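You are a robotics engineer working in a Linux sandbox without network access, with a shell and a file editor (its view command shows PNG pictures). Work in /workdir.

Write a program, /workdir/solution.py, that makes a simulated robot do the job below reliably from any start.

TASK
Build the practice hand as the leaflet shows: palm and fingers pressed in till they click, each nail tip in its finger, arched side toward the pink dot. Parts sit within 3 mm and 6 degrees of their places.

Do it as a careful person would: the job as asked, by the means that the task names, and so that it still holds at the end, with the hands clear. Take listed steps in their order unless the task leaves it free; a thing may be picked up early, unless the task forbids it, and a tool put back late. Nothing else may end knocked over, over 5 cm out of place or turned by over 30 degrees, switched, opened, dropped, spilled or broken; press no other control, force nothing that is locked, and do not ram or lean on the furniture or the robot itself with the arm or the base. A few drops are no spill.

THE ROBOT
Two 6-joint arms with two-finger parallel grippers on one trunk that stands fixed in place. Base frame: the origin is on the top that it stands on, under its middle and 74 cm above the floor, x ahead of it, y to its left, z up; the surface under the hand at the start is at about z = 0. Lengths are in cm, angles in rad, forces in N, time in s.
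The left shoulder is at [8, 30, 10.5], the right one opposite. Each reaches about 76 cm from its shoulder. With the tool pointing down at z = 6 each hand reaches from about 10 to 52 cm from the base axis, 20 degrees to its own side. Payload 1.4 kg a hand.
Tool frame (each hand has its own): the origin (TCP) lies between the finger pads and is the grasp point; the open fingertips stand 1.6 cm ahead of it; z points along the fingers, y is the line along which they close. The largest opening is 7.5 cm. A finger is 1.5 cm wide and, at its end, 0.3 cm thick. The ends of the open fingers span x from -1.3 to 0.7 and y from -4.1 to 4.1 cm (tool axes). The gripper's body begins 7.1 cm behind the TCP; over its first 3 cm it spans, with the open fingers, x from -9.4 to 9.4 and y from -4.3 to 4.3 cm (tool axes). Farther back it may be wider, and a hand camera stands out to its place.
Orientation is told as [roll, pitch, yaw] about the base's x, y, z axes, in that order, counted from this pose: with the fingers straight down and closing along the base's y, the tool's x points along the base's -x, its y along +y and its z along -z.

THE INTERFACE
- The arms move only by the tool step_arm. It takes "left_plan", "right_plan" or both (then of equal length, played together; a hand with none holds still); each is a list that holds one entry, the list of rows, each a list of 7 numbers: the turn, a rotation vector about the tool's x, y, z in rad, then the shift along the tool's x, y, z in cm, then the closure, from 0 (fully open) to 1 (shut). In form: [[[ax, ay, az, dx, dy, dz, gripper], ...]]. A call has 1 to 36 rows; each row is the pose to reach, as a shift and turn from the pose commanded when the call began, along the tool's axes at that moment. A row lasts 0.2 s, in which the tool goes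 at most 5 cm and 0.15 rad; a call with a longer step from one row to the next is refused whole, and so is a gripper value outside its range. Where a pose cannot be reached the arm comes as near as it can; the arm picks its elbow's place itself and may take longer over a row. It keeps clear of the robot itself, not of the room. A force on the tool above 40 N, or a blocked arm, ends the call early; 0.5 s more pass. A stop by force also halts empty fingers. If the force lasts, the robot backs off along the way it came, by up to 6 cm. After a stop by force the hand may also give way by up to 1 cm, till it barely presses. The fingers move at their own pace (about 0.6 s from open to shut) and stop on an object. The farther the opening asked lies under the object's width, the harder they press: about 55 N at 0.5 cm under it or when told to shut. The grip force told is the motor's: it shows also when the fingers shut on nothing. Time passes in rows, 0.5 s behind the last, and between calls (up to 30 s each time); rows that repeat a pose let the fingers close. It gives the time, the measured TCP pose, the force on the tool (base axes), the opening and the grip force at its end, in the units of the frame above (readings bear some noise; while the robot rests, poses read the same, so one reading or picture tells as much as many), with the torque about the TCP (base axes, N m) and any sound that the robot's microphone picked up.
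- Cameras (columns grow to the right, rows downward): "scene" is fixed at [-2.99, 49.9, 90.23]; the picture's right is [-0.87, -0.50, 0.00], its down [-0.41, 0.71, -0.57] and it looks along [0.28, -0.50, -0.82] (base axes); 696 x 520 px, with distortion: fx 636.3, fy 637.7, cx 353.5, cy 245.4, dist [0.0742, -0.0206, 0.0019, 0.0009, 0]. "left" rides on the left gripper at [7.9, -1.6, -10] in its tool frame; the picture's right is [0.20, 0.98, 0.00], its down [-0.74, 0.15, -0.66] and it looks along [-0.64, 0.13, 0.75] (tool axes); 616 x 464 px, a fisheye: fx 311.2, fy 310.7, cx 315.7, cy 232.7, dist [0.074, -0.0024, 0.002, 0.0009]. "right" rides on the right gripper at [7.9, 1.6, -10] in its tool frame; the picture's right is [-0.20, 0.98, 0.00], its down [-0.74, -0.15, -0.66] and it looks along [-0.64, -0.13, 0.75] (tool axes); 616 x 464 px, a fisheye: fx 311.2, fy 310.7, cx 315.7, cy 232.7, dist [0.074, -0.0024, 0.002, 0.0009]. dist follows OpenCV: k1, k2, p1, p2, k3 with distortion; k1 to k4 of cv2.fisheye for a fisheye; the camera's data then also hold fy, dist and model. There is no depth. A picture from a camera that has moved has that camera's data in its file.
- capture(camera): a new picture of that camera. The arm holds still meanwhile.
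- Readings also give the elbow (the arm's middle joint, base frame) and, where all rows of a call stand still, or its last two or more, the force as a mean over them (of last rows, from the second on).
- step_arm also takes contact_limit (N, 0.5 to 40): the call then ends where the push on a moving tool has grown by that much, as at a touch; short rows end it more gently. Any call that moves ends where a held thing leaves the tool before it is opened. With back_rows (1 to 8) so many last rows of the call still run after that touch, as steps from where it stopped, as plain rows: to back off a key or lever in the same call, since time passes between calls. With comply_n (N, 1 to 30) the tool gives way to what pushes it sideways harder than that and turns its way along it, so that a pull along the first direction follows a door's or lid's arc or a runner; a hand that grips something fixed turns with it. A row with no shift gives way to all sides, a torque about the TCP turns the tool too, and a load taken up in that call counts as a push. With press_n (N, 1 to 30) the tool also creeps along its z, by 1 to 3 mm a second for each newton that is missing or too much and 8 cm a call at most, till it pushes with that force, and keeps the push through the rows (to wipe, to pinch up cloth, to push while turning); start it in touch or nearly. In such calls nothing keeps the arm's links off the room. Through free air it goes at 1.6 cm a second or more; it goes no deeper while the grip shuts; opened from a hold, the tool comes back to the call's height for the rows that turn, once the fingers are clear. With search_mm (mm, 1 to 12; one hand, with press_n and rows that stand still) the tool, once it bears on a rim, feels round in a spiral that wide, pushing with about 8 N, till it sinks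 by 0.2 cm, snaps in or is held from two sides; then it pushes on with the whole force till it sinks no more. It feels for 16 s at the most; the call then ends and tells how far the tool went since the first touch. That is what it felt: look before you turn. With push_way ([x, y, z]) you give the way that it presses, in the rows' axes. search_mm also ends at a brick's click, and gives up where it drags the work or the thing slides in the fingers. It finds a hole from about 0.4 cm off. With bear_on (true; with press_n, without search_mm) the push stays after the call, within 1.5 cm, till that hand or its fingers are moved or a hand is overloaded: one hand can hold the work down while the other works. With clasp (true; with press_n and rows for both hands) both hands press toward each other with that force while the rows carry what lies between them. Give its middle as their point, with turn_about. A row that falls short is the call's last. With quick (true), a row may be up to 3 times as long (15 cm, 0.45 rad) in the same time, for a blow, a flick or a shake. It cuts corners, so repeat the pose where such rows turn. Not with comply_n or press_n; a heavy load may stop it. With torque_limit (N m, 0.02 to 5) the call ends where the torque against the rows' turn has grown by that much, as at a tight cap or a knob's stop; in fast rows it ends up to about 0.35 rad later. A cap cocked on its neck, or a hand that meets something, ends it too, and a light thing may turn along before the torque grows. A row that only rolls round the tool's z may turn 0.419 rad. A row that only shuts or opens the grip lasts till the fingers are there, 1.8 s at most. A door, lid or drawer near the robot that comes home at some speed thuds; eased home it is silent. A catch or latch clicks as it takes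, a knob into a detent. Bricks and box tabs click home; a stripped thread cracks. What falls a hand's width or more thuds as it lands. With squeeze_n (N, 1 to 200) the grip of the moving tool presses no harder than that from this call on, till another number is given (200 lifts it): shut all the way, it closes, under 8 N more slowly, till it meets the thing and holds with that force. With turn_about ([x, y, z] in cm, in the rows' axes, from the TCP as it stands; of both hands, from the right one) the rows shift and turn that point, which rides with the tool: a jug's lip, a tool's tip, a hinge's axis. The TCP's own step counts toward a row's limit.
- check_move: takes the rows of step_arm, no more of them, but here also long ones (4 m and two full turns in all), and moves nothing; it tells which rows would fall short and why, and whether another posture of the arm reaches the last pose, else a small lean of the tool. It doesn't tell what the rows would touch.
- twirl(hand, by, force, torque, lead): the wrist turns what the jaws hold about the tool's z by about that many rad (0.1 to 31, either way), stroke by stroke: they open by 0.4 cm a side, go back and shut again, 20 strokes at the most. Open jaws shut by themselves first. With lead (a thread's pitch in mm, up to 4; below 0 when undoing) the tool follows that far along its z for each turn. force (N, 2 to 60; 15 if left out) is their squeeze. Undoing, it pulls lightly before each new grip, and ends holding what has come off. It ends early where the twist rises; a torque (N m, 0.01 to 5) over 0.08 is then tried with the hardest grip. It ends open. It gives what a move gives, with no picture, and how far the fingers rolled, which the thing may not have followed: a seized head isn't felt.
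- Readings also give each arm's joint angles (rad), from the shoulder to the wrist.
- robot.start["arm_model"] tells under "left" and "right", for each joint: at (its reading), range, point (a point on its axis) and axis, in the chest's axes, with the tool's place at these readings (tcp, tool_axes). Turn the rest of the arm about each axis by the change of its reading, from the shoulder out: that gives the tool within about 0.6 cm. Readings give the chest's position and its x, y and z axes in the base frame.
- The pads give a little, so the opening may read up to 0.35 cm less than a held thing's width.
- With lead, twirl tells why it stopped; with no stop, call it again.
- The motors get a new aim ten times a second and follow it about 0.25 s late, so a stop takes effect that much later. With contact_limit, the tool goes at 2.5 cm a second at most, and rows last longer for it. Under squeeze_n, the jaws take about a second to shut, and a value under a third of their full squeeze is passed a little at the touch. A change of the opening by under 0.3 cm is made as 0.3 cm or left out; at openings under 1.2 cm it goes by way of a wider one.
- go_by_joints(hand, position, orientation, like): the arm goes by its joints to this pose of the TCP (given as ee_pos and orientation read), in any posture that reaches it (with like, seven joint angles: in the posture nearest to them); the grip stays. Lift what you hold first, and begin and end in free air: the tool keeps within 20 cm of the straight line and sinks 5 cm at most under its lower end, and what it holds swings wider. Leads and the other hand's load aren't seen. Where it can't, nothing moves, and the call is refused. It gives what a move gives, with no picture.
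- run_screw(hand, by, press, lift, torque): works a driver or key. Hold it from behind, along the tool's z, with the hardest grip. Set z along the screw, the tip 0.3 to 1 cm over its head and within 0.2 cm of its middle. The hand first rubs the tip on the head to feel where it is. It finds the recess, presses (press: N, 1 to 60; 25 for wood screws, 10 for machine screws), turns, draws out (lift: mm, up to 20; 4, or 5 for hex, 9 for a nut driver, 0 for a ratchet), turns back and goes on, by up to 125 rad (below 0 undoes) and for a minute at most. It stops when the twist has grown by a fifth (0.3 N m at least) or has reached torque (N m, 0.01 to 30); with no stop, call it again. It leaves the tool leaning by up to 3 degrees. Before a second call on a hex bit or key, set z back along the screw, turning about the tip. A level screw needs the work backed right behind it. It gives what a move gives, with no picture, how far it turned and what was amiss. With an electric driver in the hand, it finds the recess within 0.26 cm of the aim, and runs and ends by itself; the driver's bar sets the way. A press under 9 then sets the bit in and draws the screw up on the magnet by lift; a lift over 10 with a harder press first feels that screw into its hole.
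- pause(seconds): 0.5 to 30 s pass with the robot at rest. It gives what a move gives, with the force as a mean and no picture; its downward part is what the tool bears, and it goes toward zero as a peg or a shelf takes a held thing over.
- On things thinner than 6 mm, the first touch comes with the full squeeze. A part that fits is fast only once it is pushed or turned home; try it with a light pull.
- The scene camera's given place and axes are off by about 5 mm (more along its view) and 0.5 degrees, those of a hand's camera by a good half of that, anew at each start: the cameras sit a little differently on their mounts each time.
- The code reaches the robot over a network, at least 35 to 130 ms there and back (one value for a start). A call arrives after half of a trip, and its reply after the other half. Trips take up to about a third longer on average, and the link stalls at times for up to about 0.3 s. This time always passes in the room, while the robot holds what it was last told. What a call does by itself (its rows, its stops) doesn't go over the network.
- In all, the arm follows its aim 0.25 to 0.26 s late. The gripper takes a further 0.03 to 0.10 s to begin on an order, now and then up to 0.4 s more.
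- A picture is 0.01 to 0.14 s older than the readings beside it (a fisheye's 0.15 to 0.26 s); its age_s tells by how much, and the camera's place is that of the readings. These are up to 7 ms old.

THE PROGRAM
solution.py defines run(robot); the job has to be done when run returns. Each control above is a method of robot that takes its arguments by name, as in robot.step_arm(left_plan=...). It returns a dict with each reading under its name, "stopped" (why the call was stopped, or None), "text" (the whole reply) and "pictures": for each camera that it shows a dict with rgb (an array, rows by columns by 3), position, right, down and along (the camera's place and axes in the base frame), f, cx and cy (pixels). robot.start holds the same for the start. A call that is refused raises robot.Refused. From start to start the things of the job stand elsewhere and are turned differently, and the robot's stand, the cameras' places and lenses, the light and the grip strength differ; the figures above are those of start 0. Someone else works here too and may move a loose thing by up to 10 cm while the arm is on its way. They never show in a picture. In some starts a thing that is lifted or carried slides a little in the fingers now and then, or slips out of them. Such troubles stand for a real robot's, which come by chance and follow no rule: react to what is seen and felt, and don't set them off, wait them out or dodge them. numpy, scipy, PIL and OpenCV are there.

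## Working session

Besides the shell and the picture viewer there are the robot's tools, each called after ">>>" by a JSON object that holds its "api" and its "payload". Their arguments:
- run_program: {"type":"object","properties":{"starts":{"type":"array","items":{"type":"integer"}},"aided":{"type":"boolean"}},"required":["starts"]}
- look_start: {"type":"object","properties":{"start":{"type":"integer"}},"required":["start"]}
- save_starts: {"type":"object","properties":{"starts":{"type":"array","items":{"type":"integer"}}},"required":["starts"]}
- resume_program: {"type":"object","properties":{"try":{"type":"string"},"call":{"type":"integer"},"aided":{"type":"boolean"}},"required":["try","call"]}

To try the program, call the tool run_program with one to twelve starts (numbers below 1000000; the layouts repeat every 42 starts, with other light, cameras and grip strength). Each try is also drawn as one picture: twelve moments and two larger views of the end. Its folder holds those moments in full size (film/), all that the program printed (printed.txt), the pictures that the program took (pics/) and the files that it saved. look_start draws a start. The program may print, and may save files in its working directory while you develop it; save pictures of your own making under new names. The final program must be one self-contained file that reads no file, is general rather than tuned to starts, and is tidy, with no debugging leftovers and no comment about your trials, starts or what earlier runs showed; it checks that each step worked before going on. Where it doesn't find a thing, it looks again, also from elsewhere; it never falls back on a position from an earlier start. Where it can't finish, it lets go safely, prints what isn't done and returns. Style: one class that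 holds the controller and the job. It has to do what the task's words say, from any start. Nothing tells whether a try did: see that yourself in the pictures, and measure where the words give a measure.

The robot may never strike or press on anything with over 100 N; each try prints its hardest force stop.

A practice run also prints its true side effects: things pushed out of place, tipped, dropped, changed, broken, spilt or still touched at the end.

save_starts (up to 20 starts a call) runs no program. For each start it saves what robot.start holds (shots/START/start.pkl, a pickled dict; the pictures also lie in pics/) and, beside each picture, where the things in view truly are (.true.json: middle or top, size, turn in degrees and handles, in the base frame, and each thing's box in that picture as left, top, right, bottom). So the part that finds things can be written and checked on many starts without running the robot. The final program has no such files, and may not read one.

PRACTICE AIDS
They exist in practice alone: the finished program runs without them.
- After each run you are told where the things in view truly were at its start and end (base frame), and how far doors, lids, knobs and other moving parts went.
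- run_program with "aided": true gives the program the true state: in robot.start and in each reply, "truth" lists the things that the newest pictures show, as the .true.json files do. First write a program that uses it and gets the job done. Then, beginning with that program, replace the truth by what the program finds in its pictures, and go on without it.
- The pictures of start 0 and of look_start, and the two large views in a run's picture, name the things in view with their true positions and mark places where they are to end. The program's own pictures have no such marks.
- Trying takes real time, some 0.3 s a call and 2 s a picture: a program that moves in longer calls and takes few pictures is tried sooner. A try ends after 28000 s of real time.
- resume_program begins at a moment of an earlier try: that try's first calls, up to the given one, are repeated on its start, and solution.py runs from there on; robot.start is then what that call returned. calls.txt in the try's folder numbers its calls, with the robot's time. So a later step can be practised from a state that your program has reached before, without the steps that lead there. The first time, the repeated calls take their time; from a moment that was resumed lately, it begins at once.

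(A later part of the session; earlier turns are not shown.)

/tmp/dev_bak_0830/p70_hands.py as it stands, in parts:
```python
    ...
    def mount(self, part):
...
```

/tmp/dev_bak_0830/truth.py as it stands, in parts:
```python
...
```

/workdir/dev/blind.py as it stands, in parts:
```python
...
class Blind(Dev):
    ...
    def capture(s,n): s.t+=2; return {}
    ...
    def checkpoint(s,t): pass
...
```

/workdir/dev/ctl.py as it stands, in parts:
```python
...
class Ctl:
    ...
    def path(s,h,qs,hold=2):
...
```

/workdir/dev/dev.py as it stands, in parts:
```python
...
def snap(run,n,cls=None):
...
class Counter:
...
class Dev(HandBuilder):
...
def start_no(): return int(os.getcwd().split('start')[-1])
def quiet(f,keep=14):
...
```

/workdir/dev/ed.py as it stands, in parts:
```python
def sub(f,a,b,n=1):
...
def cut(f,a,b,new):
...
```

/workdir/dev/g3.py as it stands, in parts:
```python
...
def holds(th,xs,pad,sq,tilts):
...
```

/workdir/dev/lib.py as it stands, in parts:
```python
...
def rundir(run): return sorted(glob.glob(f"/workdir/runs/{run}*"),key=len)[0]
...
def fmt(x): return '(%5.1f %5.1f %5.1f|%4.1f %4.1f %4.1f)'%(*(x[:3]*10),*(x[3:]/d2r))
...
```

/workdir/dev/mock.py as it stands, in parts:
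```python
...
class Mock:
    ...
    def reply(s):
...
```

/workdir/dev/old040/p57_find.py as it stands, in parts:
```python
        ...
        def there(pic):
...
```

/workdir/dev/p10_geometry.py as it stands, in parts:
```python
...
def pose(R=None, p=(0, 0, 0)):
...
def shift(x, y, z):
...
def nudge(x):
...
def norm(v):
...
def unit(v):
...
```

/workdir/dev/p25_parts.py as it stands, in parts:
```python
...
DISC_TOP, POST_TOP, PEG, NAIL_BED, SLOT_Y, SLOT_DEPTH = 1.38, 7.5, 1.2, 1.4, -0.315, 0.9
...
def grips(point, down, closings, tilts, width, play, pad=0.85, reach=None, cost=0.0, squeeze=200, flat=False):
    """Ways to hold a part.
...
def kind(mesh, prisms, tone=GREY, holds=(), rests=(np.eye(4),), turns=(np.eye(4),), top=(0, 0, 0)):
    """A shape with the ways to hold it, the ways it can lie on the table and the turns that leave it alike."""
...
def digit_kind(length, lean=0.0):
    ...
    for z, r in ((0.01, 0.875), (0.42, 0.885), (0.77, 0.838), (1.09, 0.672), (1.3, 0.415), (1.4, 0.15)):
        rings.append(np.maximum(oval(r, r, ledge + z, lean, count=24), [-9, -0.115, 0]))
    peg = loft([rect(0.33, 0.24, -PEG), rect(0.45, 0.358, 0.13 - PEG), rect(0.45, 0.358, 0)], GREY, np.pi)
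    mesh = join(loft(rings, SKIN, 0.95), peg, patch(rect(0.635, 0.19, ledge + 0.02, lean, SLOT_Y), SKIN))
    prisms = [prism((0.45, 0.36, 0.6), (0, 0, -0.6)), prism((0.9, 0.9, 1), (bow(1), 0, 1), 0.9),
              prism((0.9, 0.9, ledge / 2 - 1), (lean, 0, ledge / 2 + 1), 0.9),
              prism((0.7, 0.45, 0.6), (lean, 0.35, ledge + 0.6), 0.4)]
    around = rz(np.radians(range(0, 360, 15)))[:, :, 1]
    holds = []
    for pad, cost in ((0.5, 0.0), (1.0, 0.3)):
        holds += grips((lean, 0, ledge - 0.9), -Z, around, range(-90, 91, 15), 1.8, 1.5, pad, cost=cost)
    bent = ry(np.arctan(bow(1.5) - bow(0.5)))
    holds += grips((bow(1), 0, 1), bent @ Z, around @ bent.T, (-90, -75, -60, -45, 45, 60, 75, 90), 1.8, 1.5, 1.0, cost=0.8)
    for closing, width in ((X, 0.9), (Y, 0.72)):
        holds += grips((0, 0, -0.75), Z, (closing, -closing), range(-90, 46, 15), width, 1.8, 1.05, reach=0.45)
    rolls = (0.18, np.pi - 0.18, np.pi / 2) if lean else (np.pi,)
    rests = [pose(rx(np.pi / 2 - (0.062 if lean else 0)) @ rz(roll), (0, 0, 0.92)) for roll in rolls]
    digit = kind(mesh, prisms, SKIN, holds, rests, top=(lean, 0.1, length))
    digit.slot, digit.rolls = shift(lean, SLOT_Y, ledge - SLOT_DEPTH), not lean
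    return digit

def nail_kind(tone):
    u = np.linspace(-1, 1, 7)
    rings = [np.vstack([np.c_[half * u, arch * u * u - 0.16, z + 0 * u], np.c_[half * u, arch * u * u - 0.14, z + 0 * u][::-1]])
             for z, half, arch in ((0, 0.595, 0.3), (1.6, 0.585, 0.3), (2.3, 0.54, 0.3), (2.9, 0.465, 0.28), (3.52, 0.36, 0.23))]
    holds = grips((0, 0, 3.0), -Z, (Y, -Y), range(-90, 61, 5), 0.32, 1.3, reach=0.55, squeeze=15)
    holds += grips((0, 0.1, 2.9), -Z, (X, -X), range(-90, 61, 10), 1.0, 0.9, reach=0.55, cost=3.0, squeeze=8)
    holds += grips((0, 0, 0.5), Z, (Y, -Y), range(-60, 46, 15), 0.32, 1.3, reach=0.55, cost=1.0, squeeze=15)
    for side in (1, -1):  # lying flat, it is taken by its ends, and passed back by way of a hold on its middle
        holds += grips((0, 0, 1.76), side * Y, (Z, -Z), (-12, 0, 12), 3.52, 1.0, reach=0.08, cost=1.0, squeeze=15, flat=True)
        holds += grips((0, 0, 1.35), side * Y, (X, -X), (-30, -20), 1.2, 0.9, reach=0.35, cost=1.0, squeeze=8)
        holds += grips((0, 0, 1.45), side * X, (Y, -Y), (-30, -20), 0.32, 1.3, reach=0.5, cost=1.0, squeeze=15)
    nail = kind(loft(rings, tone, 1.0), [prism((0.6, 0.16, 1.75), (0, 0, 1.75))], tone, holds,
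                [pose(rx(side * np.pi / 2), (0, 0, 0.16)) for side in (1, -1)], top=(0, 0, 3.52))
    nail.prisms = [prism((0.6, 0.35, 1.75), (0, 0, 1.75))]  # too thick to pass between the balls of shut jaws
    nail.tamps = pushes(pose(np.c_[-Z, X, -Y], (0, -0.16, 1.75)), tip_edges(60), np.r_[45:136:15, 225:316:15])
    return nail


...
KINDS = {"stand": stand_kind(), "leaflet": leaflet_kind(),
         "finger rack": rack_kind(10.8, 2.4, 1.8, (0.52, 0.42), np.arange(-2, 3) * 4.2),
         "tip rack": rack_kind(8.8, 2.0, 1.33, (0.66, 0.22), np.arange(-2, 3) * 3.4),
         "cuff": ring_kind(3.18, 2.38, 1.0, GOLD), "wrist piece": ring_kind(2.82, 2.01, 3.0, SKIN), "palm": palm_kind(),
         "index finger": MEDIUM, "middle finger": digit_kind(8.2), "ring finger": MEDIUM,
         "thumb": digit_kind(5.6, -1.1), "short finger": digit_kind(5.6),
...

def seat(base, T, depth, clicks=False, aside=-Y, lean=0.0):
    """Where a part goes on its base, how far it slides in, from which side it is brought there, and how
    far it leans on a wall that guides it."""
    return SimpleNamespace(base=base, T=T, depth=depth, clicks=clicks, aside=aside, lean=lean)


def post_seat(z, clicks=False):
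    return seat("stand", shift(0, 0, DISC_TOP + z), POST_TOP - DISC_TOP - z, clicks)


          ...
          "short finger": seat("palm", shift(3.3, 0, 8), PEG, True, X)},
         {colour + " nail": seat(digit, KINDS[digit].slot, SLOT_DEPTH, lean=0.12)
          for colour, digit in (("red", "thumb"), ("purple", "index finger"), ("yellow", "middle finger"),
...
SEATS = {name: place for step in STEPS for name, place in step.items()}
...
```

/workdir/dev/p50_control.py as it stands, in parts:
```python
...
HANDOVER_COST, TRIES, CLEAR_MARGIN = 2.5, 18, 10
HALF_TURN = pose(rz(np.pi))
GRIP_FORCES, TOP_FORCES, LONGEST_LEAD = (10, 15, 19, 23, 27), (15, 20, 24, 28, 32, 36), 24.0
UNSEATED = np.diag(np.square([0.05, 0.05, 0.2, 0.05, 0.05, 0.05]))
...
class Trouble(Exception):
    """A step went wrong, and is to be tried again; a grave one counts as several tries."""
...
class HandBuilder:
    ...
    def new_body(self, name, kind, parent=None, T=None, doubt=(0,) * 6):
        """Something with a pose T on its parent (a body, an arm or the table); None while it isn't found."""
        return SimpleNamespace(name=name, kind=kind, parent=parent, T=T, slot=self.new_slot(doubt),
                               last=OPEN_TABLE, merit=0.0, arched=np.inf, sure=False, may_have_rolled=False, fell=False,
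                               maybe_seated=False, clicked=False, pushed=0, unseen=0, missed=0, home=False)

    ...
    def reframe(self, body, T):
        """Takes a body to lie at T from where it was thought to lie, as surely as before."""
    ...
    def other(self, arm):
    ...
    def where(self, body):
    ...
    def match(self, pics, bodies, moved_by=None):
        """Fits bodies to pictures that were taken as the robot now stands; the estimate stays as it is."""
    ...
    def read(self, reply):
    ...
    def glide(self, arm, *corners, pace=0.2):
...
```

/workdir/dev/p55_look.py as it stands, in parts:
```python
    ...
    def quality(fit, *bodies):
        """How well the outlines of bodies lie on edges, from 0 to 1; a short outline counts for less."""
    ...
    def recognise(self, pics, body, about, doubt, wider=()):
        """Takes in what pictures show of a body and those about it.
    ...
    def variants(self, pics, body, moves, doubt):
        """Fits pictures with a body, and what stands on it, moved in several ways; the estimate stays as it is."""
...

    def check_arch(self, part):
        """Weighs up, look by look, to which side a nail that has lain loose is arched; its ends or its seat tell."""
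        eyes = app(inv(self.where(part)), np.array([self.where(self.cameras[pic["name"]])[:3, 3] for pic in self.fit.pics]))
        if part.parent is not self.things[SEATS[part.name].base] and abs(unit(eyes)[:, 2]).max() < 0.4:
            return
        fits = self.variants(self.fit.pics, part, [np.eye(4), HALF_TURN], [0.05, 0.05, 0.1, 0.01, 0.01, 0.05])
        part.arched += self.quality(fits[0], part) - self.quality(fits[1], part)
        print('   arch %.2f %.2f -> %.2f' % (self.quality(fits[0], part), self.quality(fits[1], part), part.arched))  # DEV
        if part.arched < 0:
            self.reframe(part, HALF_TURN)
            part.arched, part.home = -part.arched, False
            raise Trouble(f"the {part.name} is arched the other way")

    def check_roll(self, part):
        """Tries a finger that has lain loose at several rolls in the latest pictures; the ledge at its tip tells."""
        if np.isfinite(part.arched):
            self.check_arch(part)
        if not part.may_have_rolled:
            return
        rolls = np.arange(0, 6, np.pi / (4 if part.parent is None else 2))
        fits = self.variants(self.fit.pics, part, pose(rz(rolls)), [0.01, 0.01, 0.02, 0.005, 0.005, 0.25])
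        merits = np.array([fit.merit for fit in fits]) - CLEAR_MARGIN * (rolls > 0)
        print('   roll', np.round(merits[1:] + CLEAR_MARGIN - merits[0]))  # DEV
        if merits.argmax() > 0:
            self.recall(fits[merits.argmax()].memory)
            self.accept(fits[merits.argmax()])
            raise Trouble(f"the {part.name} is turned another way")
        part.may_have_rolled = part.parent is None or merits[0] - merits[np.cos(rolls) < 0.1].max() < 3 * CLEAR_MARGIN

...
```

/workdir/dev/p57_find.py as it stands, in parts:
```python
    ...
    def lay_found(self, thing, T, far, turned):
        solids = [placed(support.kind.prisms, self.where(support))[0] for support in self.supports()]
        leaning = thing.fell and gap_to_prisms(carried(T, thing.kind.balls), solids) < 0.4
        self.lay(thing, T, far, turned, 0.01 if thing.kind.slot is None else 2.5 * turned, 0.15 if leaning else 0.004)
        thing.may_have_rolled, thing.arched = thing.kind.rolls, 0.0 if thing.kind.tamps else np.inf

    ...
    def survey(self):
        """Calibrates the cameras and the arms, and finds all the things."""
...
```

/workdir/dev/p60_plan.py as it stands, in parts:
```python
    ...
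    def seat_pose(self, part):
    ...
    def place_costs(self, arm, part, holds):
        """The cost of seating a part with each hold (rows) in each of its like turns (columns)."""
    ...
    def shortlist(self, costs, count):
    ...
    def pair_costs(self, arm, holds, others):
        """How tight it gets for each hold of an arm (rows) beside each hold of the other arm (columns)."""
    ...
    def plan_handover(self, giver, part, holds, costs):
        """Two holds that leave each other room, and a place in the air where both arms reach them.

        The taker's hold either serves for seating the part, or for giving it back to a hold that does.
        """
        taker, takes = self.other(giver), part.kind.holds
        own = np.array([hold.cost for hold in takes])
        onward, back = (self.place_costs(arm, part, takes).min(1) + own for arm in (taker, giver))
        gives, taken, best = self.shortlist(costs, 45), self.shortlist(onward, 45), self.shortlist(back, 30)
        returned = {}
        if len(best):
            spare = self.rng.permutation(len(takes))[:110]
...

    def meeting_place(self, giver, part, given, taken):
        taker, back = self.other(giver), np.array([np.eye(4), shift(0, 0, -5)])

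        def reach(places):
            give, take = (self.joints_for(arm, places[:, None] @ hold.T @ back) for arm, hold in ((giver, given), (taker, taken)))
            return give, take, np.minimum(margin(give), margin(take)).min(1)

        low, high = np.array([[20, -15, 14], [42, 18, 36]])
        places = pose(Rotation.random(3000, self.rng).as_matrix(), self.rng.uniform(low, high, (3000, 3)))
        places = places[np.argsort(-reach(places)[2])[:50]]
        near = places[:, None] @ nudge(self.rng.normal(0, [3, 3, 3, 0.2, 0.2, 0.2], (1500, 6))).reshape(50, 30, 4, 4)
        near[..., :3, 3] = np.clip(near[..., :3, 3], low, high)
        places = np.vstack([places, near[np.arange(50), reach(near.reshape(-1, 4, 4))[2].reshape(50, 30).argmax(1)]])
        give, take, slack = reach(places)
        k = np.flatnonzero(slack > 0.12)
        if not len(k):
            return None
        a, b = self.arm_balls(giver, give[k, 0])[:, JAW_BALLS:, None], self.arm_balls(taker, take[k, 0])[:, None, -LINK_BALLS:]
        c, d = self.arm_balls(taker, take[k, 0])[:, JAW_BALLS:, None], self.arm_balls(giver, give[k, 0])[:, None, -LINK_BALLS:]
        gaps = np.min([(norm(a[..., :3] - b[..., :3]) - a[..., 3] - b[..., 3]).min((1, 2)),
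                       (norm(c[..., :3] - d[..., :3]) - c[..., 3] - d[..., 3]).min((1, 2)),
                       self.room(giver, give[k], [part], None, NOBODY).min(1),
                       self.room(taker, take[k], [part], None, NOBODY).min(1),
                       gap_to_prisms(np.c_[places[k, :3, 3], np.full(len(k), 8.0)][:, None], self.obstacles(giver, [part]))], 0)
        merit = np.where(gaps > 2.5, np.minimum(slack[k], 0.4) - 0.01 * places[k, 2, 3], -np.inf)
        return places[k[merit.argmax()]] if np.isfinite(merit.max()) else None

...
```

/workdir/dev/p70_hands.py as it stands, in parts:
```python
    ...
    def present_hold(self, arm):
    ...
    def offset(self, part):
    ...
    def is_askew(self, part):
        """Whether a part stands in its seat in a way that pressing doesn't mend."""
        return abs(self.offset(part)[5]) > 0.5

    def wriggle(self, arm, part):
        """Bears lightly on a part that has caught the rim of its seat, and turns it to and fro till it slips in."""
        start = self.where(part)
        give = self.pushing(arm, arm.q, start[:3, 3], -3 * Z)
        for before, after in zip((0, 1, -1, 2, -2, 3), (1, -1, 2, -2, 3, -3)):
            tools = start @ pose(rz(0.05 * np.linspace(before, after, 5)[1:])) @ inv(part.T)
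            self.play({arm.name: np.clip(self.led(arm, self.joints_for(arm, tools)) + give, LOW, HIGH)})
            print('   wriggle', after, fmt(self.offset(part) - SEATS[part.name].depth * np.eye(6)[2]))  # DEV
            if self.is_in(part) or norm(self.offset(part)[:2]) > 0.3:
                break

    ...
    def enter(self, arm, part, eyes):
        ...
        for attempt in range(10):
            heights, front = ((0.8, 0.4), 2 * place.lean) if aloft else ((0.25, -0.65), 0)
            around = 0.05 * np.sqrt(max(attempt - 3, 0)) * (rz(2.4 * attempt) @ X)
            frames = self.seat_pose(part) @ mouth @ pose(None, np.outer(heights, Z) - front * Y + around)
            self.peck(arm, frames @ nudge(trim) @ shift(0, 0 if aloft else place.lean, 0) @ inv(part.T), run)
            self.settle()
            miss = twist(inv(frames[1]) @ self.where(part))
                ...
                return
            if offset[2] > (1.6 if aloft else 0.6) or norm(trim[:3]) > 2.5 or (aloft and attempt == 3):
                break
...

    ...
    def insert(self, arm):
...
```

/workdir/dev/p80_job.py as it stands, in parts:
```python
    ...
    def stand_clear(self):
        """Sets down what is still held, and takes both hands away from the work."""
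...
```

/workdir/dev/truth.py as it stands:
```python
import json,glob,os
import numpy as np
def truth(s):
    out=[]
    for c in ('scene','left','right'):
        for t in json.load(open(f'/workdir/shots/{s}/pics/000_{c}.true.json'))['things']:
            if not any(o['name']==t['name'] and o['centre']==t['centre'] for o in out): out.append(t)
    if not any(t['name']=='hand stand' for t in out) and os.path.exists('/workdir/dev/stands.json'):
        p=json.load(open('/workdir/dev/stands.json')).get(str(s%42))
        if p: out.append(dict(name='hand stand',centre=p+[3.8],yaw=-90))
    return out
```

View /workdir/out/a.png

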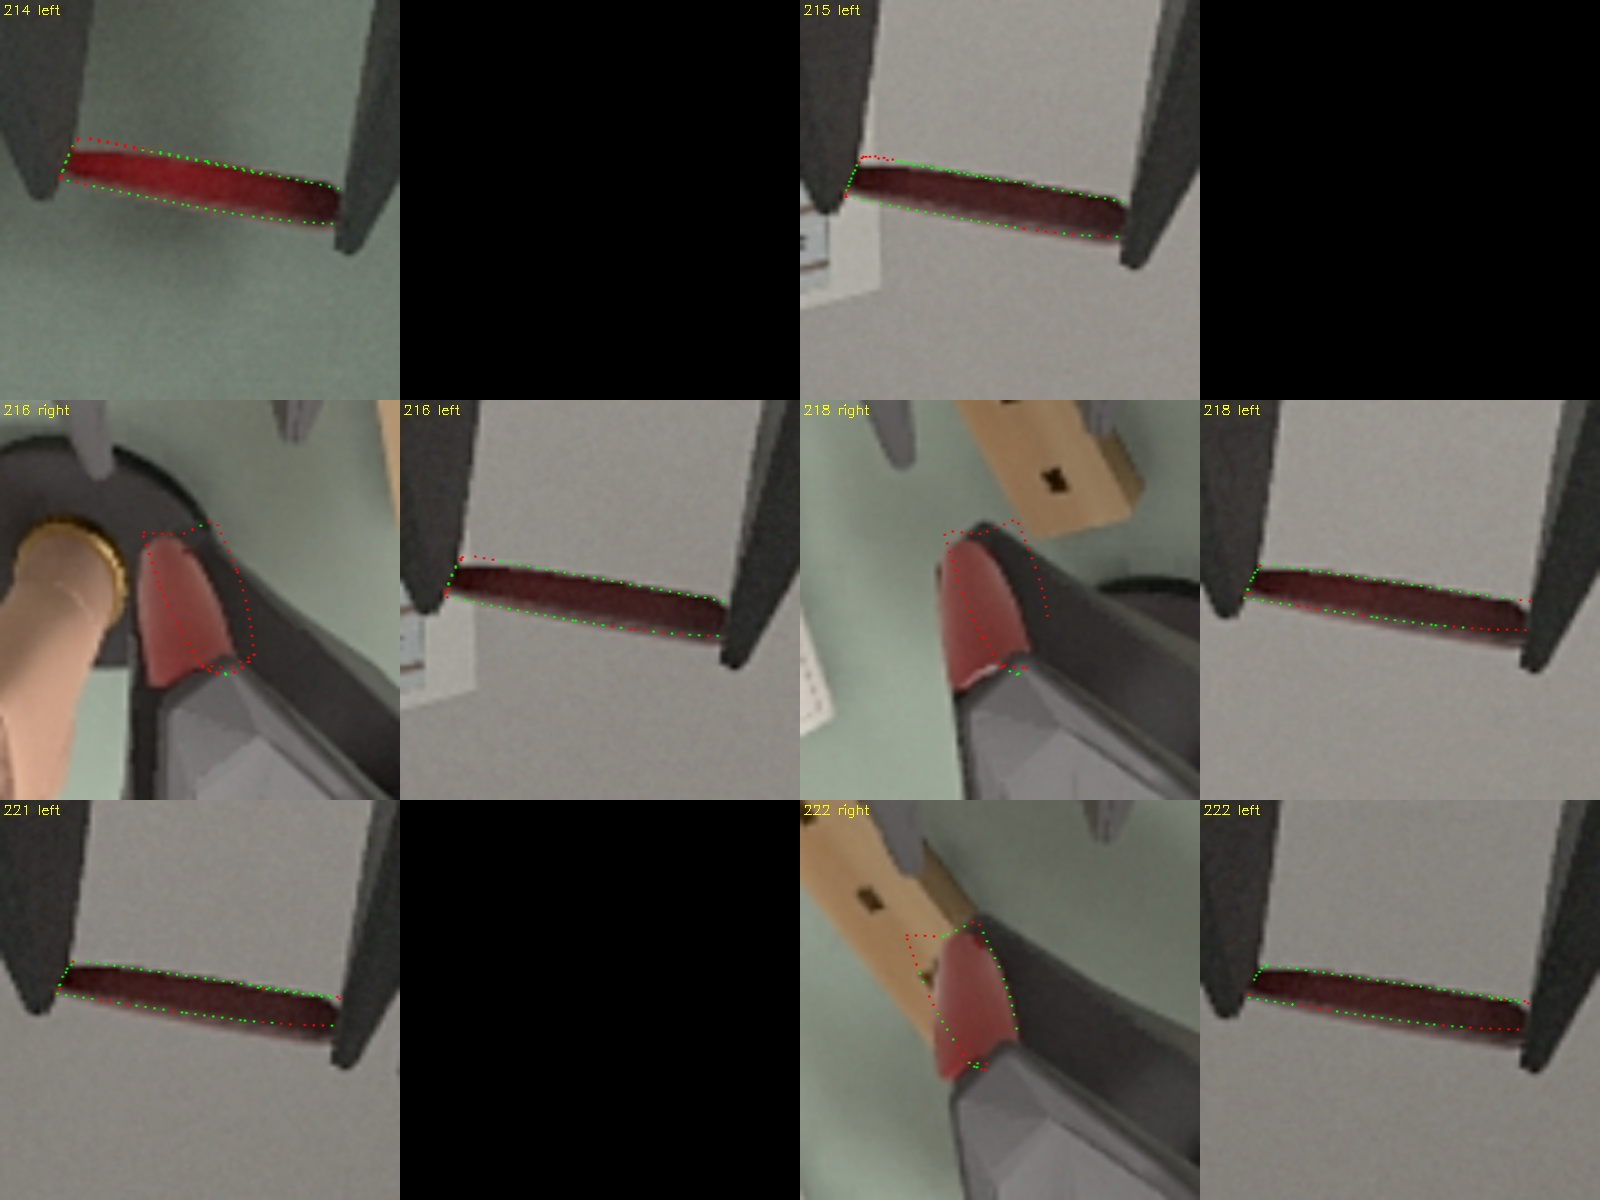

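```bash
cd /workdir/dev; cat > t2.py <<'E'
from dev import *
import re
END=shift(0,0,3.52)@pose(ry(np.pi))
for run in sys.argv[1:]:
    L=open(rundir(run)+'/log.txt').read().splitlines()
    for l in L:
        m=re.match(r' +look (\d+) (\w+) n',l)
        if l.startswith(('pick','==','RES')) or 'slipped' in l or 'DROPPED' in l: print(l[:90])
        if not m: continue
        try: s,pics,args=snap(run,m.group(1))
        except Exception as e: continue
        part=args[0]
        if not hasattr(part,'arched') or not np.isfinite(part.arched) or len(args)<4: continue
        ok=s.recognise(pics,*args)
        eyes=app(inv(s.where(part)),np.array([s.where(s.cameras[p['name']])[:3,3] for p in pics]))
        fits=s.variants(pics,part,[np.eye(4),HALF_TURN,END,END@HALF_TURN],[0.05,0.05,0.1,0.01,0.01,0.05])
        print('  ',m.group(1),ok,np.round([s.quality(f,part) for f in fits],2),'on',part.parent and part.parent.name,np.round(abs(unit(eyes)),1).tolist())
E
python t2.py 047_start226 | awk '/slipped/{f=1} f' | grep -v "purple\|yellow\|teal\|blue"
```

```text
red nail: the red nail slipped out of the left hand
   130 True [0.68 0.64 0.46 0.36] on None [[0.0, 0.6, 0.8]]
pick red nail left 101.7 tool z [-0.208 -0.978  0.   ] y [0. 0. 1.]
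   131 True [0.75 0.74 0.45 0.48] on None [[0.6, 0.8, 0.0]]
   132 True [0.76 0.76 0.42 0.43] on left [[0.6, 0.8, 0.0]]
   134 True [0.69 0.54 0.34 0.24] on None [[0.2, 0.5, 0.8]]
pick red nail left 101.7 tool z [-0.208 -0.978  0.   ] y [0. 0. 1.]
   135 True [0.74 0.74 0.42 0.46] on None [[0.6, 0.8, 0.0]]
   136 True [0.77 0.78 0.45 0.43] on left [[0.6, 0.8, 0.0]]
   138 True [0.7  0.65 0.42 0.34] on None [[0.2, 0.7, 0.7]]
pick red nail left 101.7 tool z [-0.208 -0.978  0.   ] y [0. 0. 1.]
   139 True [0.73 0.75 0.46 0.42] on None [[0.6, 0.8, 0.0]]
   140 True [0.76 0.77 0.42 0.15] on left [[0.6, 0.8, 0.0]]
   142 True [0.64 0.54 0.46 0.49] on None [[0.1, 0.7, 0.7]]
pick red nail left 101.7 tool z [-0.208 -0.978  0.   ] y [0. 0. 1.]
   143 True [0.67 0.67 0.62 0.58] on None [[0.6, 0.8, 0.0]]
   144 True [0.58 0.6  0.55 0.51] on left [[0.7, 0.7, 0.0]]
   146 True [0.65 0.49 0.36 0.51] on None [[0.0, 0.7, 0.7]]
pick red nail left 101.7 tool z [-0.208 -0.978  0.   ] y [0. 0. 1.]
   147 True [0.69 0.68 0.61 0.55] on None [[0.6, 0.8, 0.0]]
   148 True [0.68 0.66 0.4  0.39] on left [[0.5, 0.8, 0.0]]
   150 True [0.7  0.64 0.41 0.32] on None [[0.1, 0.7, 0.7]]
pick red nail left 101.7 tool z [-0.208 -0.978  0.   ] y [0. 0. 1.]
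   151 True [0.76 0.75 0.43 0.46] on None [[0.6, 0.8, 0.0]]
   152 True [0.73 0.73 0.36 0.45] on left [[0.6, 0.8, 0.0]]
   154 True [0.67 0.52 0.48 0.53] on None [[0.3, 0.7, 0.7]]
pick red nail left 101.7 tool z [-0.208 -0.978  0.   ] y [0. 0. 1.]
   155 True [0.68 0.65 0.59 0.52] on None [[0.6, 0.8, 0.0]]
   156 True [0.73 0.74 0.53 0.32] on left [[0.6, 0.8, 0.0]]
   158 True [0.68 0.65 0.56 0.6 ] on None [[0.3, 0.8, 0.5]]
pick red nail left 101.7 tool z [-0.208 -0.978  0.   ] y [0. 0. 1.]
   159 True [0.75 0.75 0.55 0.48] on None [[0.6, 0.8, 0.0]]
   160 True [0.77 0.76 0.38 0.46] on left [[0.6, 0.8, 0.0]]
== checkpoint red nail: call 756 t=1507
   208 True [0.61 0.59 0.43 0.41] on None [[0.0, 0.9, 0.5]]
pick red nail left 14.8 tool z [0.208 0.978 0.   ] y [0. 0. 1.]
   209 True [0.75 0.75 0.53 0.48] on None [[0.6, 0.8, 0.0]]
   210 True [0.77 0.77 0.46 0.22] on left [[0.5, 0.8, 0.0]]
   212 True [0.63 0.55 0.54 0.64] on None [[0.2, 0.6, 0.7]]
pick red nail left 14.7 tool z [-0.208  0.978  0.   ] y [ 0.  0. -1.]
   213 True [0.56 0.54 0.59 0.43] on None [[0.6, 0.8, 0.2]]
   214 True [0.62 0.42 0.68 0.51] on left [[0.9, 0.4, 0.3]]
   215 True [0.56 0.39 0.62 0.5 ] on left [[0.9, 0.3, 0.3]]
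   216 False [0.35 0.28 0.58 0.55] on left [[0.1, 0.5, 0.8], [0.9, 0.3, 0.3]]
   217 True [0.58 0.55 0.53 0.53] on left [[0.9, 0.2, 0.3]]
   218 False [0.36 0.45 0.35 0.55] on left [[0.1, 0.5, 0.8], [0.9, 0.2, 0.3]]
   219 True [0.6  0.53 0.55 0.54] on left [[0.9, 0.2, 0.3]]
   220 False [0.38 0.5  0.46 0.57] on left [[0.1, 0.5, 0.9], [0.9, 0.2, 0.3]]
   221 True [0.6  0.53 0.55 0.53] on left [[0.9, 0.2, 0.3]]
   222 True [0.55 0.4  0.5  0.37] on left [[0.1, 0.5, 0.8], [0.9, 0.2, 0.4]]
red nail: the red nail slipped out of the right hand
   231 True [0.65 0.54 0.46 0.54] on None [[0.0, 0.7, 0.7]]
pick red nail right 101.7 tool z [ 0.208 -0.978  0.   ] y [ 0.  0. -1.]
   232 True [0.75 0.73 0.56 0.56] on None [[0.6, 0.8, 0.0]]
   233 True [0.77 0.77 0.44 0.44] on right [[0.6, 0.8, 0.0]]
   235 True [0.69 0.57 0.5  0.57] on None [[0.3, 0.6, 0.7]]
pick red nail right 101.8 tool z [ 0.208 -0.978  0.   ] y [ 0.  0. -1.]
   236 True [0.76 0.76 0.5  0.49] on None [[0.6, 0.8, 0.0]]
   238 True [0.68 0.61 0.5  0.63] on None [[0.2, 0.6, 0.7]]
pick red nail right 102.2 tool z [-0.208 -0.978  0.   ] y [ 0.  0. -1.]
   239 True [0.74 0.73 0.42 0.46] on None [[0.3, 1.0, 0.0]]
   240 True [0.69 0.68 0.31 0.2 ] on right [[0.3, 0.9, 0.0]]
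   242 True [0.66 0.54 0.46 0.55] on None [[0.2, 0.7, 0.7]]
pick red nail right 101.9 tool z [ 0.208 -0.978  0.   ] y [ 0.  0. -1.]
   243 True [0.69 0.73 0.55 0.57] on None [[0.7, 0.7, 0.0]]
   244 True [0.56 0.63 0.51 0.5 ] on right [[0.8, 0.6, 0.0]]
   246 True [0.67 0.53 0.48 0.54] on None [[0.2, 0.7, 0.7]]
pick red nail right 101.7 tool z [ 0.208 -0.978  0.   ] y [ 0.  0. -1.]
   247 True [0.69 0.7  0.51 0.57] on None [[0.7, 0.7, 0.0]]
   248 True [0.59 0.65 0.54 0.67] on right [[0.9, 0.5, 0.0]]
   250 True [0.68 0.57 0.52 0.61] on None [[0.1, 0.7, 0.7]]
pick red nail right 101.7 tool z [ 0.208 -0.978  0.   ] y [ 0.  0. -1.]
   251 True [0.75 0.74 0.54 0.51] on None [[0.6, 0.8, 0.0]]
   252 True [0.74 0.73 0.33 0.15] on right [[0.5, 0.8, 0.0]]
== checkpoint red nail: call 1234 t=2485
```

```bash
cd /workdir/dev; sed -i 's/\[0.05,0.05,0.1,0.01,0.01,0.05\])/DOUBT)/; s/^for run in sys.argv\[1:\]:/DOUBT=eval(os.environ["D"])\nfor run in sys.argv[1:]:/' t2.py; for D in "[0.1,0.1,0.15,0.03,0.05,0.1]" "[0.15,0.1,0.2,0.03,0.1,0.2]"; do echo $D; D=$D python t2.py 047_start226 | awk '/slipped/{f=1} f' | grep -v "purple\|yellow\|teal\|blue\|pick" | cut -c1-36 | paste - - - - ; done
```

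```text
[0.1,0.1,0.15,0.03,0.05,0.1]
red nail: the red nail slipped out o	   130 True [0.71 0.63 0.47 0.42] on	   131 True [0.76 0.75 0.57 0.57] on	   132 True [0.76 0.77 0.52 0.49] on
   134 True [0.71 0.58 0.48 0.51] on	   135 True [0.73 0.76 0.57 0.58] on	   136 True [0.77 0.78 0.51 0.53] on	   138 True [0.72 0.66 0.49 0.51] on
   139 True [0.75 0.75 0.55 0.58] on	   140 True [0.77 0.76 0.55 0.51] on	   142 True [0.67 0.56 0.5  0.52] on	   143 True [0.67 0.68 0.66 0.69] on
   144 True [0.57 0.68 0.57 0.56] on	   146 True [0.66 0.52 0.49 0.55] on	   147 True [0.68 0.69 0.64 0.67] on	   148 True [0.67 0.66 0.53 0.41] on
   150 True [0.71 0.66 0.46 0.46] on	   151 True [0.77 0.76 0.58 0.6 ] on	   152 True [0.73 0.74 0.58 0.52] on	   154 True [0.69 0.52 0.51 0.51] on
   155 True [0.68 0.66 0.63 0.66] on	   156 True [0.73 0.75 0.57 0.49] on	   158 True [0.67 0.65 0.58 0.62] on	   159 True [0.77 0.76 0.59 0.59] on
   160 True [0.76 0.78 0.55 0.52] on	== checkpoint red nail: call 756 t=1	   208 True [0.6  0.61 0.44 0.42] on	   209 True [0.76 0.77 0.6  0.58] on
   210 True [0.77 0.77 0.53 0.51] on	   212 True [0.62 0.57 0.56 0.68] on	   213 True [0.56 0.51 0.69 0.63] on	   214 True [0.63 0.52 0.69 0.55] on
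   215 True [0.59 0.44 0.64 0.49] on	   216 False [0.34 0.44 0.56 0.54] o	   217 True [0.59 0.52 0.62 0.51] on	   218 False [0.38 0.5  0.31 0.54] o
   219 True [0.59 0.53 0.61 0.52] on	   220 False [0.37 0.36 0.53 0.55] o	   221 True [0.58 0.52 0.58 0.51] on	   222 True [0.56 0.5  0.47 0.51] on
red nail: the red nail slipped out o	   231 True [0.68 0.52 0.51 0.56] on	   232 True [0.74 0.76 0.6  0.58] on	   233 True [0.75 0.76 0.53 0.5 ] on
   235 True [0.69 0.57 0.51 0.59] on	   236 True [0.74 0.75 0.56 0.6 ] on	   238 True [0.67 0.6  0.52 0.63] on	   239 True [0.74 0.72 0.48 0.58] on
   240 True [0.68 0.68 0.52 0.49] on	   242 True [0.67 0.56 0.5  0.57] on	   243 True [0.66 0.74 0.54 0.6 ] on	   244 True [0.58 0.65 0.55 0.66] on
   246 True [0.68 0.54 0.51 0.54] on	   247 True [0.69 0.74 0.55 0.6 ] on	   248 True [0.59 0.7  0.54 0.69] on	   250 True [0.69 0.58 0.54 0.61] on
   251 True [0.77 0.76 0.6  0.6 ] on	   252 True [0.75 0.73 0.49 0.51] on	== checkpoint red nail: call 1234 t=	
[0.15,0.1,0.2,0.03,0.1,0.2]
red nail: the red nail slipped out o	   130 True [0.71 0.62 0.46 0.47] on	   131 True [0.76 0.74 0.58 0.55] on	   132 True [0.76 0.77 0.52 0.54] on
   134 True [0.71 0.59 0.47 0.52] on	   135 True [0.73 0.77 0.55 0.58] on	   136 True [0.77 0.77 0.52 0.52] on	   138 True [0.73 0.67 0.49 0.51] on
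   139 True [0.73 0.76 0.56 0.59] on	   140 True [0.77 0.76 0.54 0.51] on	   142 True [0.68 0.55 0.5  0.53] on	   143 True [0.72 0.67 0.67 0.68] on
   144 True [0.53 0.7  0.55 0.58] on	   146 True [0.67 0.49 0.52 0.56] on	   147 True [0.69 0.69 0.63 0.68] on	   148 True [0.67 0.66 0.48 0.45] on
   150 True [0.73 0.67 0.48 0.55] on	   151 True [0.77 0.77 0.57 0.6 ] on	   152 True [0.73 0.74 0.59 0.55] on	   154 True [0.69 0.55 0.52 0.57] on
   155 True [0.67 0.65 0.62 0.66] on	   156 True [0.73 0.75 0.58 0.61] on	   158 True [0.67 0.67 0.59 0.63] on	   159 True [0.77 0.76 0.59 0.58] on
   160 True [0.76 0.78 0.54 0.55] on	== checkpoint red nail: call 756 t=1	   208 True [0.61 0.66 0.51 0.45] on	   209 True [0.78 0.77 0.58 0.56] on
   210 True [0.76 0.77 0.51 0.51] on	   212 True [0.62 0.57 0.59 0.69] on	   213 True [0.55 0.52 0.71 0.63] on	   214 True [0.62 0.5  0.69 0.48] on
   215 True [0.57 0.54 0.66 0.48] on	   216 False [0.35 0.52 0.57 0.53] o	   217 True [0.59 0.55 0.63 0.5 ] on	   218 False [0.52 0.51 0.51 0.53] o
   219 True [0.57 0.53 0.61 0.5 ] on	   220 False [0.43 0.51 0.56 0.54] o	   221 True [0.63 0.52 0.55 0.5 ] on	   222 True [0.55 0.51 0.41 0.54] on
red nail: the red nail slipped out o	   231 True [0.68 0.55 0.52 0.58] on	   232 True [0.74 0.75 0.61 0.6 ] on	   233 True [0.75 0.77 0.54 0.5 ] on
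   235 True [0.69 0.58 0.52 0.59] on	   236 True [0.73 0.74 0.55 0.6 ] on	   238 True [0.68 0.62 0.52 0.63] on	   239 True [0.75 0.73 0.52 0.59] on
   240 True [0.68 0.69 0.44 0.49] on	   242 True [0.68 0.54 0.51 0.57] on	   243 True [0.66 0.74 0.54 0.61] on	   244 True [0.55 0.64 0.55 0.69] on
   246 True [0.68 0.55 0.52 0.57] on	   247 True [0.67 0.75 0.56 0.62] on	   248 True [0.58 0.67 0.56 0.67] on	   250 True [0.69 0.59 0.53 0.61] on
   251 True [0.77 0.76 0.58 0.56] on	   252 True [0.74 0.73 0.48 0.52] on	== checkpoint red nail: call 1234 t=	
```

```bash
cd /workdir/dev; mkdir -p old047; cp p*.py old047/; cat ed.py; cat > e.py <<'E'
from ed import *
# blind grips
sub('p25_parts.py','''    holds = grips((0, 0, 3.0), -Z, (Y, -Y), range(-90, 61, 5), 0.32, 1.3, reach=0.55, squeeze=15)
    holds += grips((0, 0.1, 2.9), -Z, (X, -X), range(-90, 61, 10), 1.0, 0.9, reach=0.55, cost=3.0, squeeze=8)
''','''    holds = []
    for tilts, blind in ((range(-90, 1, 5), 0), (range(10, 61, 5), 3.5)):  # tilted so, the camera sees the nail end on
        holds += grips((0, 0, 3.0), -Z, (Y, -Y), tilts, 0.32, 1.3, reach=0.55, cost=blind, squeeze=15)
        holds += grips((0, 0.1, 2.9), -Z, (X, -X), tilts[::2], 1.0, 0.9, reach=0.55, cost=3.0 + blind, squeeze=8)
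''')
# end for end
cut('p55_look.py','    def check_arch(self, part):','    def check_roll(self, part):','''    def check_arch(self, part):
        """Weighs up, look by look, which way round a nail is that has lain loose; its arch shows from an end or in its seat."""
        eyes = np.array([self.where(self.cameras[pic["name"]])[:3, 3] for pic in self.fit.pics])
        end_on = abs(unit(app(inv(self.where(part)), eyes))[:, 2]).max() > 0.4
        fits = self.variants(self.fit.pics, part, NAIL_TURNS, [0.1, 0.1, 0.15, 0.03, 0.05, 0.1])
        merits = np.array([self.quality(fit, part) for fit in fits])
        if not end_on and part.parent is not self.things[SEATS[part.name].base]:
            merits = merits.reshape(2, 2).max(1).repeat(2)
        part.ways = part.ways + merits
        print('   arch', np.round(merits, 2), '->', np.round(part.ways - part.ways[0], 2))  # DEV
        best = part.ways.argmax()
        if best:
            self.reframe(part, NAIL_TURNS[best])
            part.ways, part.home = part.ways[np.arange(4) ^ best], False
            raise Trouble(f"the {part.name} is the other way round")

''')
sub('p55_look.py','if np.isfinite(part.arched):','if part.ways is not None:')
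sub('p50_control.py','arched=np.inf','ways=None')
sub('p50_control.py','HALF_TURN = pose(rz(np.pi))\n','HALF_TURN, END_FOR_END = pose(rz(np.pi)), pose(ry(np.pi), (0, 0, 3.52))\nNAIL_TURNS = [np.eye(4), HALF_TURN, END_FOR_END, END_FOR_END @ HALF_TURN]\n')
sub('p57_find.py','thing.may_have_rolled, thing.arched = thing.kind.rolls, 0.0 if thing.kind.tamps else np.inf','thing.may_have_rolled, thing.ways = thing.kind.rolls, np.zeros(4) if thing.kind.tamps else None')
sub('p70_hands.py','return abs(self.offset(part)[5]) > 0.5','return norm(self.offset(part)[3:]) > 0.5')
# chain of handovers
cut('p60_plan.py','''        The taker's hold either serves''','    def meeting_place(','''        The taker's hold serves for seating the part, or for passing it to and fro till a hold does.
        """
        taker, takes = self.other(giver), part.kind.holds
        own = np.array([hold.cost for hold in takes])
        onward, back = (self.place_costs(arm, part, takes).min(1) + own for arm in (taker, giver))
        gives, spare = self.shortlist(costs, 45), self.rng.permutation(len(takes))[:140]
        taken, returned = (np.union1d(self.shortlist(seating, 45), spare) for seating in (onward, back))
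        if not len(gives):
            return None
        firsts = costs[gives, None] + self.pair_costs(giver, [holds[i] for i in gives], [takes[j] for j in taken])
        links = self.pair_costs(taker, [takes[j] for j in taken], [takes[k] for k in returned])
        for _ in range(25):
            ahead = onward[taken]
            for _ in range(2):
                via = links + np.minimum(back[returned], own[returned] + (links.T + ahead).min(1))
                ahead = np.minimum(onward[taken], own[taken] + via.min(1))
            i, j = np.unravel_index((firsts + ahead).argmin(), firsts.shape)
            cost, given, take, k = firsts[i, j] + ahead[j], holds[gives[i]], takes[taken[j]], via[j].argmin()
            if not np.isfinite(cost):
                break
            place = self.meeting_place(giver, part, given, take)
            if place is None:
                firsts[i, j] = np.inf
            elif ahead[j] < onward[taken[j]] and self.meeting_place(taker, part, take, takes[returned[k]]) is None:
                links[j, k] = np.inf
            else:
                return SimpleNamespace(cost=cost, given=given, taken=take, place=place)
            firsts[:, j] += 0.3
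        return None

''')
E
python e.py; cat > t3.py <<'E'
from dev import *
import time
def desc(h): return 'z%s y%s w%.2f p%s'%(np.round(h.T[:3,2],2),np.round(h.T[:3,1],2),h.width,np.round(h.point,1))
for n in (132,210,233):
    s,pics,args=snap('047_start226',n)
    part=s.things['red nail']; arm=part.parent; hold=s.present_hold(arm)
    for k in range(6):
        c=s.place_costs(arm,part,[hold]).min(); t=time.time()
        p=c>5.5 and s.plan_handover(arm,part,[hold],np.zeros(1))
        print(n,arm.name,'%.1f'%c,p and ('%.1f'%p.cost,desc(p.taken)),'%.1f s'%(time.time()-t))
        if not p or p.cost>c: break
        arm.held=None; arm=s.other(arm); hold=p.taken; arm.held=part; part.parent=arm; part.T=inv(hold.T); arm.hold=hold
E
python t3.py
```

```text
def sub(f,a,b,n=1):
    f='/workdir/dev/'+f; s=open(f).read(); assert s.count(a)>=1,(f,a); open(f,'w').write(s.replace(a,b) if n==0 else s.replace(a,b,n))
def cut(f,a,b,new):
    "replace from the start of a up to the start of b (None: the end)"
    f='/workdir/dev/'+f; s=open(f).read(); i=s.index(a); j=len(s) if b is None else s.index(b,i); open(f,'w').write(s[:i]+new+s[j:])
132 left inf ('19.6', 'z[0.   0.87 0.5 ] y[-1.  0.  0.] w1.20 p[0.  0.  1.4]') 2.1 s
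132 right inf ('15.4', 'z[ 0.71  0.   -0.71] y[0. 1. 0.] w0.32 p[0. 0. 3.]') 2.0 s
132 left inf ('11.2', 'z[-0.71  0.    0.71] y[0. 1. 0.] w0.32 p[0.  0.  0.5]') 1.9 s
132 right inf ('7.3', 'z[ 0.    0.34 -0.94] y[-1.  0.  0.] w1.00 p[0.  0.1 2.9]') 1.8 s
132 left 1.4 False 0.0 s
210 left inf ('12.7', 'z[ 0.   -0.87 -0.5 ] y[-1.  0.  0.] w1.20 p[0.  0.  1.4]') 2.0 s
210 right inf ('8.4', 'z[ 0.    0.64 -0.77] y[-1.  0.  0.] w1.00 p[0.  0.1 2.9]') 2.0 s
210 left 1.1 False 0.0 s
233 right inf ('20.6', 'z[ 0.    0.94 -0.34] y[1. 0. 0.] w1.20 p[0.  0.  1.4]') 2.0 s
233 left inf ('16.0', 'z[ 0.77  0.   -0.64] y[0. 1. 0.] w0.32 p[0. 0. 3.]') 2.0 s
233 right inf ('12.3', 'z[0.71 0.   0.71] y[ 0. -1.  0.] w0.32 p[0.  0.  0.5]') 2.1 s
233 left inf ('8.4', 'z[ 0.    0.98 -0.17] y[-1.  0.  0.] w1.00 p[0.  0.1 2.9]') 2.0 s
233 right 2.5 False 0.0 s
```

```bash
cd /workdir/dev; cat > ws.py <<'E'
import glob,re,sys,collections
C=collections.Counter()
for d in sorted(glob.glob('/workdir/runs/0[34]*_start*/log.txt')):
    L=open(d).read().splitlines(); name=None
    for i,l in enumerate(L):
        if l.startswith('pick'): name='nail' if 'nail' in l else 'finger' if 'finger' in l or 'thumb' in l else l.split()[1]
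        if 'wriggle' in l and 'wriggle' not in L[i+1]:
            v=[float(x) for x in re.findall(r'-?\d+\.\d+',l)]; k=l.split()[1]
            nxt=next((x.split()[0] for x in L[i+1:i+6] if x.split() and x.split()[0] in('down','peck')),'other')
            C[name,'in' if nxt=='down' else 'skid' if v[2]<-3 else 'no',k]+=1
for k in sorted(C): print(k,C[k])
E
python ws.py
```

```text
('cuff', 'in', '-1') 1
('cuff', 'in', '1') 1
('cuff', 'no', '-1') 1
('cuff', 'no', '-3') 12
('finger', 'in', '-1') 8
('finger', 'in', '1') 38
('finger', 'in', '2') 1
('finger', 'no', '-3') 3
('nail', 'in', '1') 9
('nail', 'in', '2') 2
('nail', 'in', '3') 2
('nail', 'no', '-1') 1
('nail', 'no', '-2') 2
('nail', 'no', '-3') 1
('nail', 'no', '3') 1
('nail', 'skid', '-2') 1
('nail', 'skid', '-3') 1
('nail', 'skid', '1') 1
('nail', 'skid', '3') 1
('palm', 'in', '1') 7
('wrist', 'in', '-1') 1
('wrist', 'in', '1') 3
```

```bash
cd /workdir/dev; cat > e.py <<'E'
from ed import *
sub('p70_hands.py','''zip((0, 1, -1, 2, -2, 3), (1, -1, 2, -2, 3, -3)):''','''((0, 1), (1, -1), (-1, 2)):''')
sub('p70_hands.py','''            heights, front = ((0.8, 0.4), 2 * place.lean) if aloft else ((0.25, -0.65), 0)
''','''            heights, back = ((0.8, 0.4), -2 * place.lean) if aloft else ((0.25, -0.65), place.lean)
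''')
sub('p70_hands.py','''mouth @ pose(None, np.outer(heights, Z) - front * Y + around)
            self.peck(arm, frames @ nudge(trim) @ shift(0, 0 if aloft else place.lean, 0) @ inv(part.T), run)
''','''mouth @ pose(rx(place.tilt), np.outer(heights, Z) + back * Y + around)
            self.peck(arm, frames @ nudge(trim) @ inv(part.T), run)
''')
sub('p70_hands.py','''            if offset[2] > (1.6 if aloft''','''            sunk = place.depth - self.offset(part)[2]
            if sunk > 0.2:  # beside its seat
                self.glide(arm, shift(0, 0, sunk + 0.3) @ self.where(arm))
            if offset[2] > (1.6 if aloft''')
cut('p25_parts.py','def seat(base','def post_seat','''def seat(base, T, depth, clicks=False, aside=-Y, lean=0.0, tilt=0.0):
    """Where a part goes on its base, how far it slides in, and from which side it is brought there.

    Where a wall behind guides it in, its foot is aimed `lean` into that wall and its top tilted away from it.
    """
    return SimpleNamespace(base=base, T=T, depth=depth, clicks=clicks, aside=aside, lean=lean, tilt=tilt)


''')
sub('p25_parts.py','SLOT_DEPTH, lean=0.12)','SLOT_DEPTH, lean=0.12, tilt=0.05)')
E
python e.py; cat lib.py | head -30; cat > b_enter.py <<'E'
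import sys; sys.path.insert(0,'/workdir/dev')
from dev import *
class Done(Exception): pass
class B(Dev):
    snapping=False; inject=None
    def seen(s,*a): pass
    def peck(s,arm,tools,run):
        if s.inject is not None and s.count==s.aloft_n:
            s.count+=1
        if s.inject is not None:
            part=arm.held; F=tools@part.T
            if (inv(s.seat_pose(part))@F[1])[2,3]<SLOT_DEPTH-0.2:
                if s.struck: raise Done()
                s.struck=True; tools=F@s.inject@inv(part.T)
        return Dev.peck(s,arm,tools,run)
    count=0; aloft_n=-1
    def wriggle(s,arm,part):
        if s.inject is not None: raise Done()
        Dev.wriggle(s,arm,part)
    def enter(s,arm,part,eyes):
        place=SEATS[part.name]; r=np.random.default_rng(start_no()+len(part.name)*1000)
        for k in range(12):
            place.tilt=0.05*(k%2)
            if k%2==0: dy,dr=r.uniform(-0.2,0.2),r.uniform(-0.05,0.05)
            s.inject,s.struck=pose(rx(dr),(0,dy,0)),False
            try: Dev.enter(s,arm,part,eyes); ok=True
            except Done: ok=False
            s.inject=None
            print('RES',part.name.split()[0],'%.2f'%arm.hold.width,'tilt',k%2,'dy %.1f dr %.1f'%(dy*10,dr/d2r),ok,fmt(s.offset(part)-SLOT_DEPTH*np.eye(6)[2]))
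            s.glide(arm,shift(0,0,SLOT_DEPTH+0.8-s.offset(part)[2])@s.where(arm),pace=0.1)
            s.glide(arm,s.seat_pose(part)@shift(0,-0.5,SLOT_DEPTH+1.5)@inv(part.T))
        place.tilt=0.05
        Dev.enter(s,arm,part,eyes)
def job(robot):
    s=B(Counter(robot)); s.survey(); s.checkpoint('survey')
    for k,name in enumerate(['purple nail','yellow nail','teal nail']):
        if (k+start_no())%2:
            for h in KINDS[name].holds: h.cost+=6*(h.width<0.5)
        s.mount(s.things[name])
        s.stand_clear(); s.robot.capture(camera='scene'); t=s.robot.true[name+' tip'][0]; f=s.robot.true['finger rack'][0]
        print('END',name,s.things[name].home,t['centre'],t['yaw']-f['yaw'],t['tilt'],'t',s.reply['time'])
def run(robot): quiet(lambda: job(robot),1)
E
cp b_enter.py ../solution.py; timeout 900 python blind.py 10 16 2>&1 | tail -30
```

```text
import os; os.environ["OMP_NUM_THREADS"]=os.environ["OPENBLAS_NUM_THREADS"]="1"
# dev: everything of the final program plus helpers
import glob,pickle,time,sys,os
import linecache
_src=''.join(open(f).read() for f in sorted(glob.glob('/workdir/dev/p[0-9][0-9]_*.py')))
linecache.cache['all']=(len(_src),None,_src.splitlines(True),'all'); exec(compile(_src,'all','exec'))
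np.set_printoptions(precision=3,suppress=True,linewidth=200)
NS=SimpleNamespace; d2r=np.pi/180
def rundir(run): return sorted(glob.glob(f"/workdir/runs/{run}*"),key=len)[0]
def load(run,i): return pickle.load(open(rundir(run)+f'/p{i:03d}.pkl','rb'))
def sheet(ims,cols):
    h=max(i.shape[0] for i in ims); w=max(i.shape[1] for i in ims); rows=-(-len(ims)//cols); S=np.zeros((rows*h,cols*w,3),np.uint8)
    for k,i in enumerate(ims): S[k//cols*h:k//cols*h+i.shape[0],k%cols*w:k%cols*w+i.shape[1]]=i
    return S
def show(ims,cols,name='a'): cv2.imwrite(f'/workdir/out/{name}.png',sheet(ims,cols))
def draw(pic,items=(),size=400,box=None,text='',pad=12,dots=True,rad=12):
    im=(255*(pic['rgb'][:,:,::-1]/255.)**0.75).astype(np.uint8); P=[]
    for it in items:
        if it.pic is not pic and it.pic['rgb'] is not pic['rgb']: continue
        if hasattr(it,'points') and len(it.points.point): P.append((project(pic,app(it.T,it.points.local)),misfit(it,0.8)[1]))
        elif not hasattr(it,'points'):
            p=seen_outline(it,2.5); P.append((p.pixel,np.full(len(p.pixel),-1)))
    if box is None:
        uv=np.vstack([p for p,_ in P]) if P and sum(len(p) for p,_ in P) else np.array([[0,0],[im.shape[1],im.shape[0]]]); box=np.r_[uv.min(0)-pad,uv.max(0)+pad]
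    box=np.clip(np.array(box).astype(int),0,[im.shape[1],im.shape[0]]*2); sc=size/max(box[2]-box[0],box[3]-box[1],1)
    im=cv2.resize(im[box[1]:box[3],box[0]:box[2]],None,fx=sc,fy=sc,interpolation=cv2.INTER_CUBIC)
    for uv,w in P if dots else ():
        for p,a in zip(uv,w): cv2.circle(im,tuple(np.rint(((p-box[:2]+.5)*sc-.5)*16).astype(int)),rad,(0,255,0) if a>0.5 else (0,0,255) if a>=0 else (255,255,0),-1,cv2.LINE_AA,4)
    im=im[::-1,::-1].copy() if pic['model']=='fisheye' else im
    cv2.putText(im,text,(3,14),0,0.45,(0,255,255),1); return im
10 cu:r0.9,noeye wr:l0.6 pa:H,r0.6 in:r0.4 mi:r2.1 ri:r2.2 th:H,r1.0 sh:H,H,r1.1 re:r1.1,tr0.6 pu:rE1.3,tr0.6 ye:rE1.1,tr0.6 te:rE2.0,noeye,tr0.6 bl:rE2.7,tr0.6 1355/53
16 cu:l0.9,noeye wr:l0.5,noeye pa:H,r1.5,noeye in:l0.4 mi:r2.4,LIMIT-0.03 ri:r2.2 th:H,l0.6 sh:H,l3.3 re:lE0.7,tl0.6 pu:r1.9,tl0.6 ye:lE1.1,tl0.6 te:r1.4,tl0.6 bl:r1.2,tl0.6 1316/49
```

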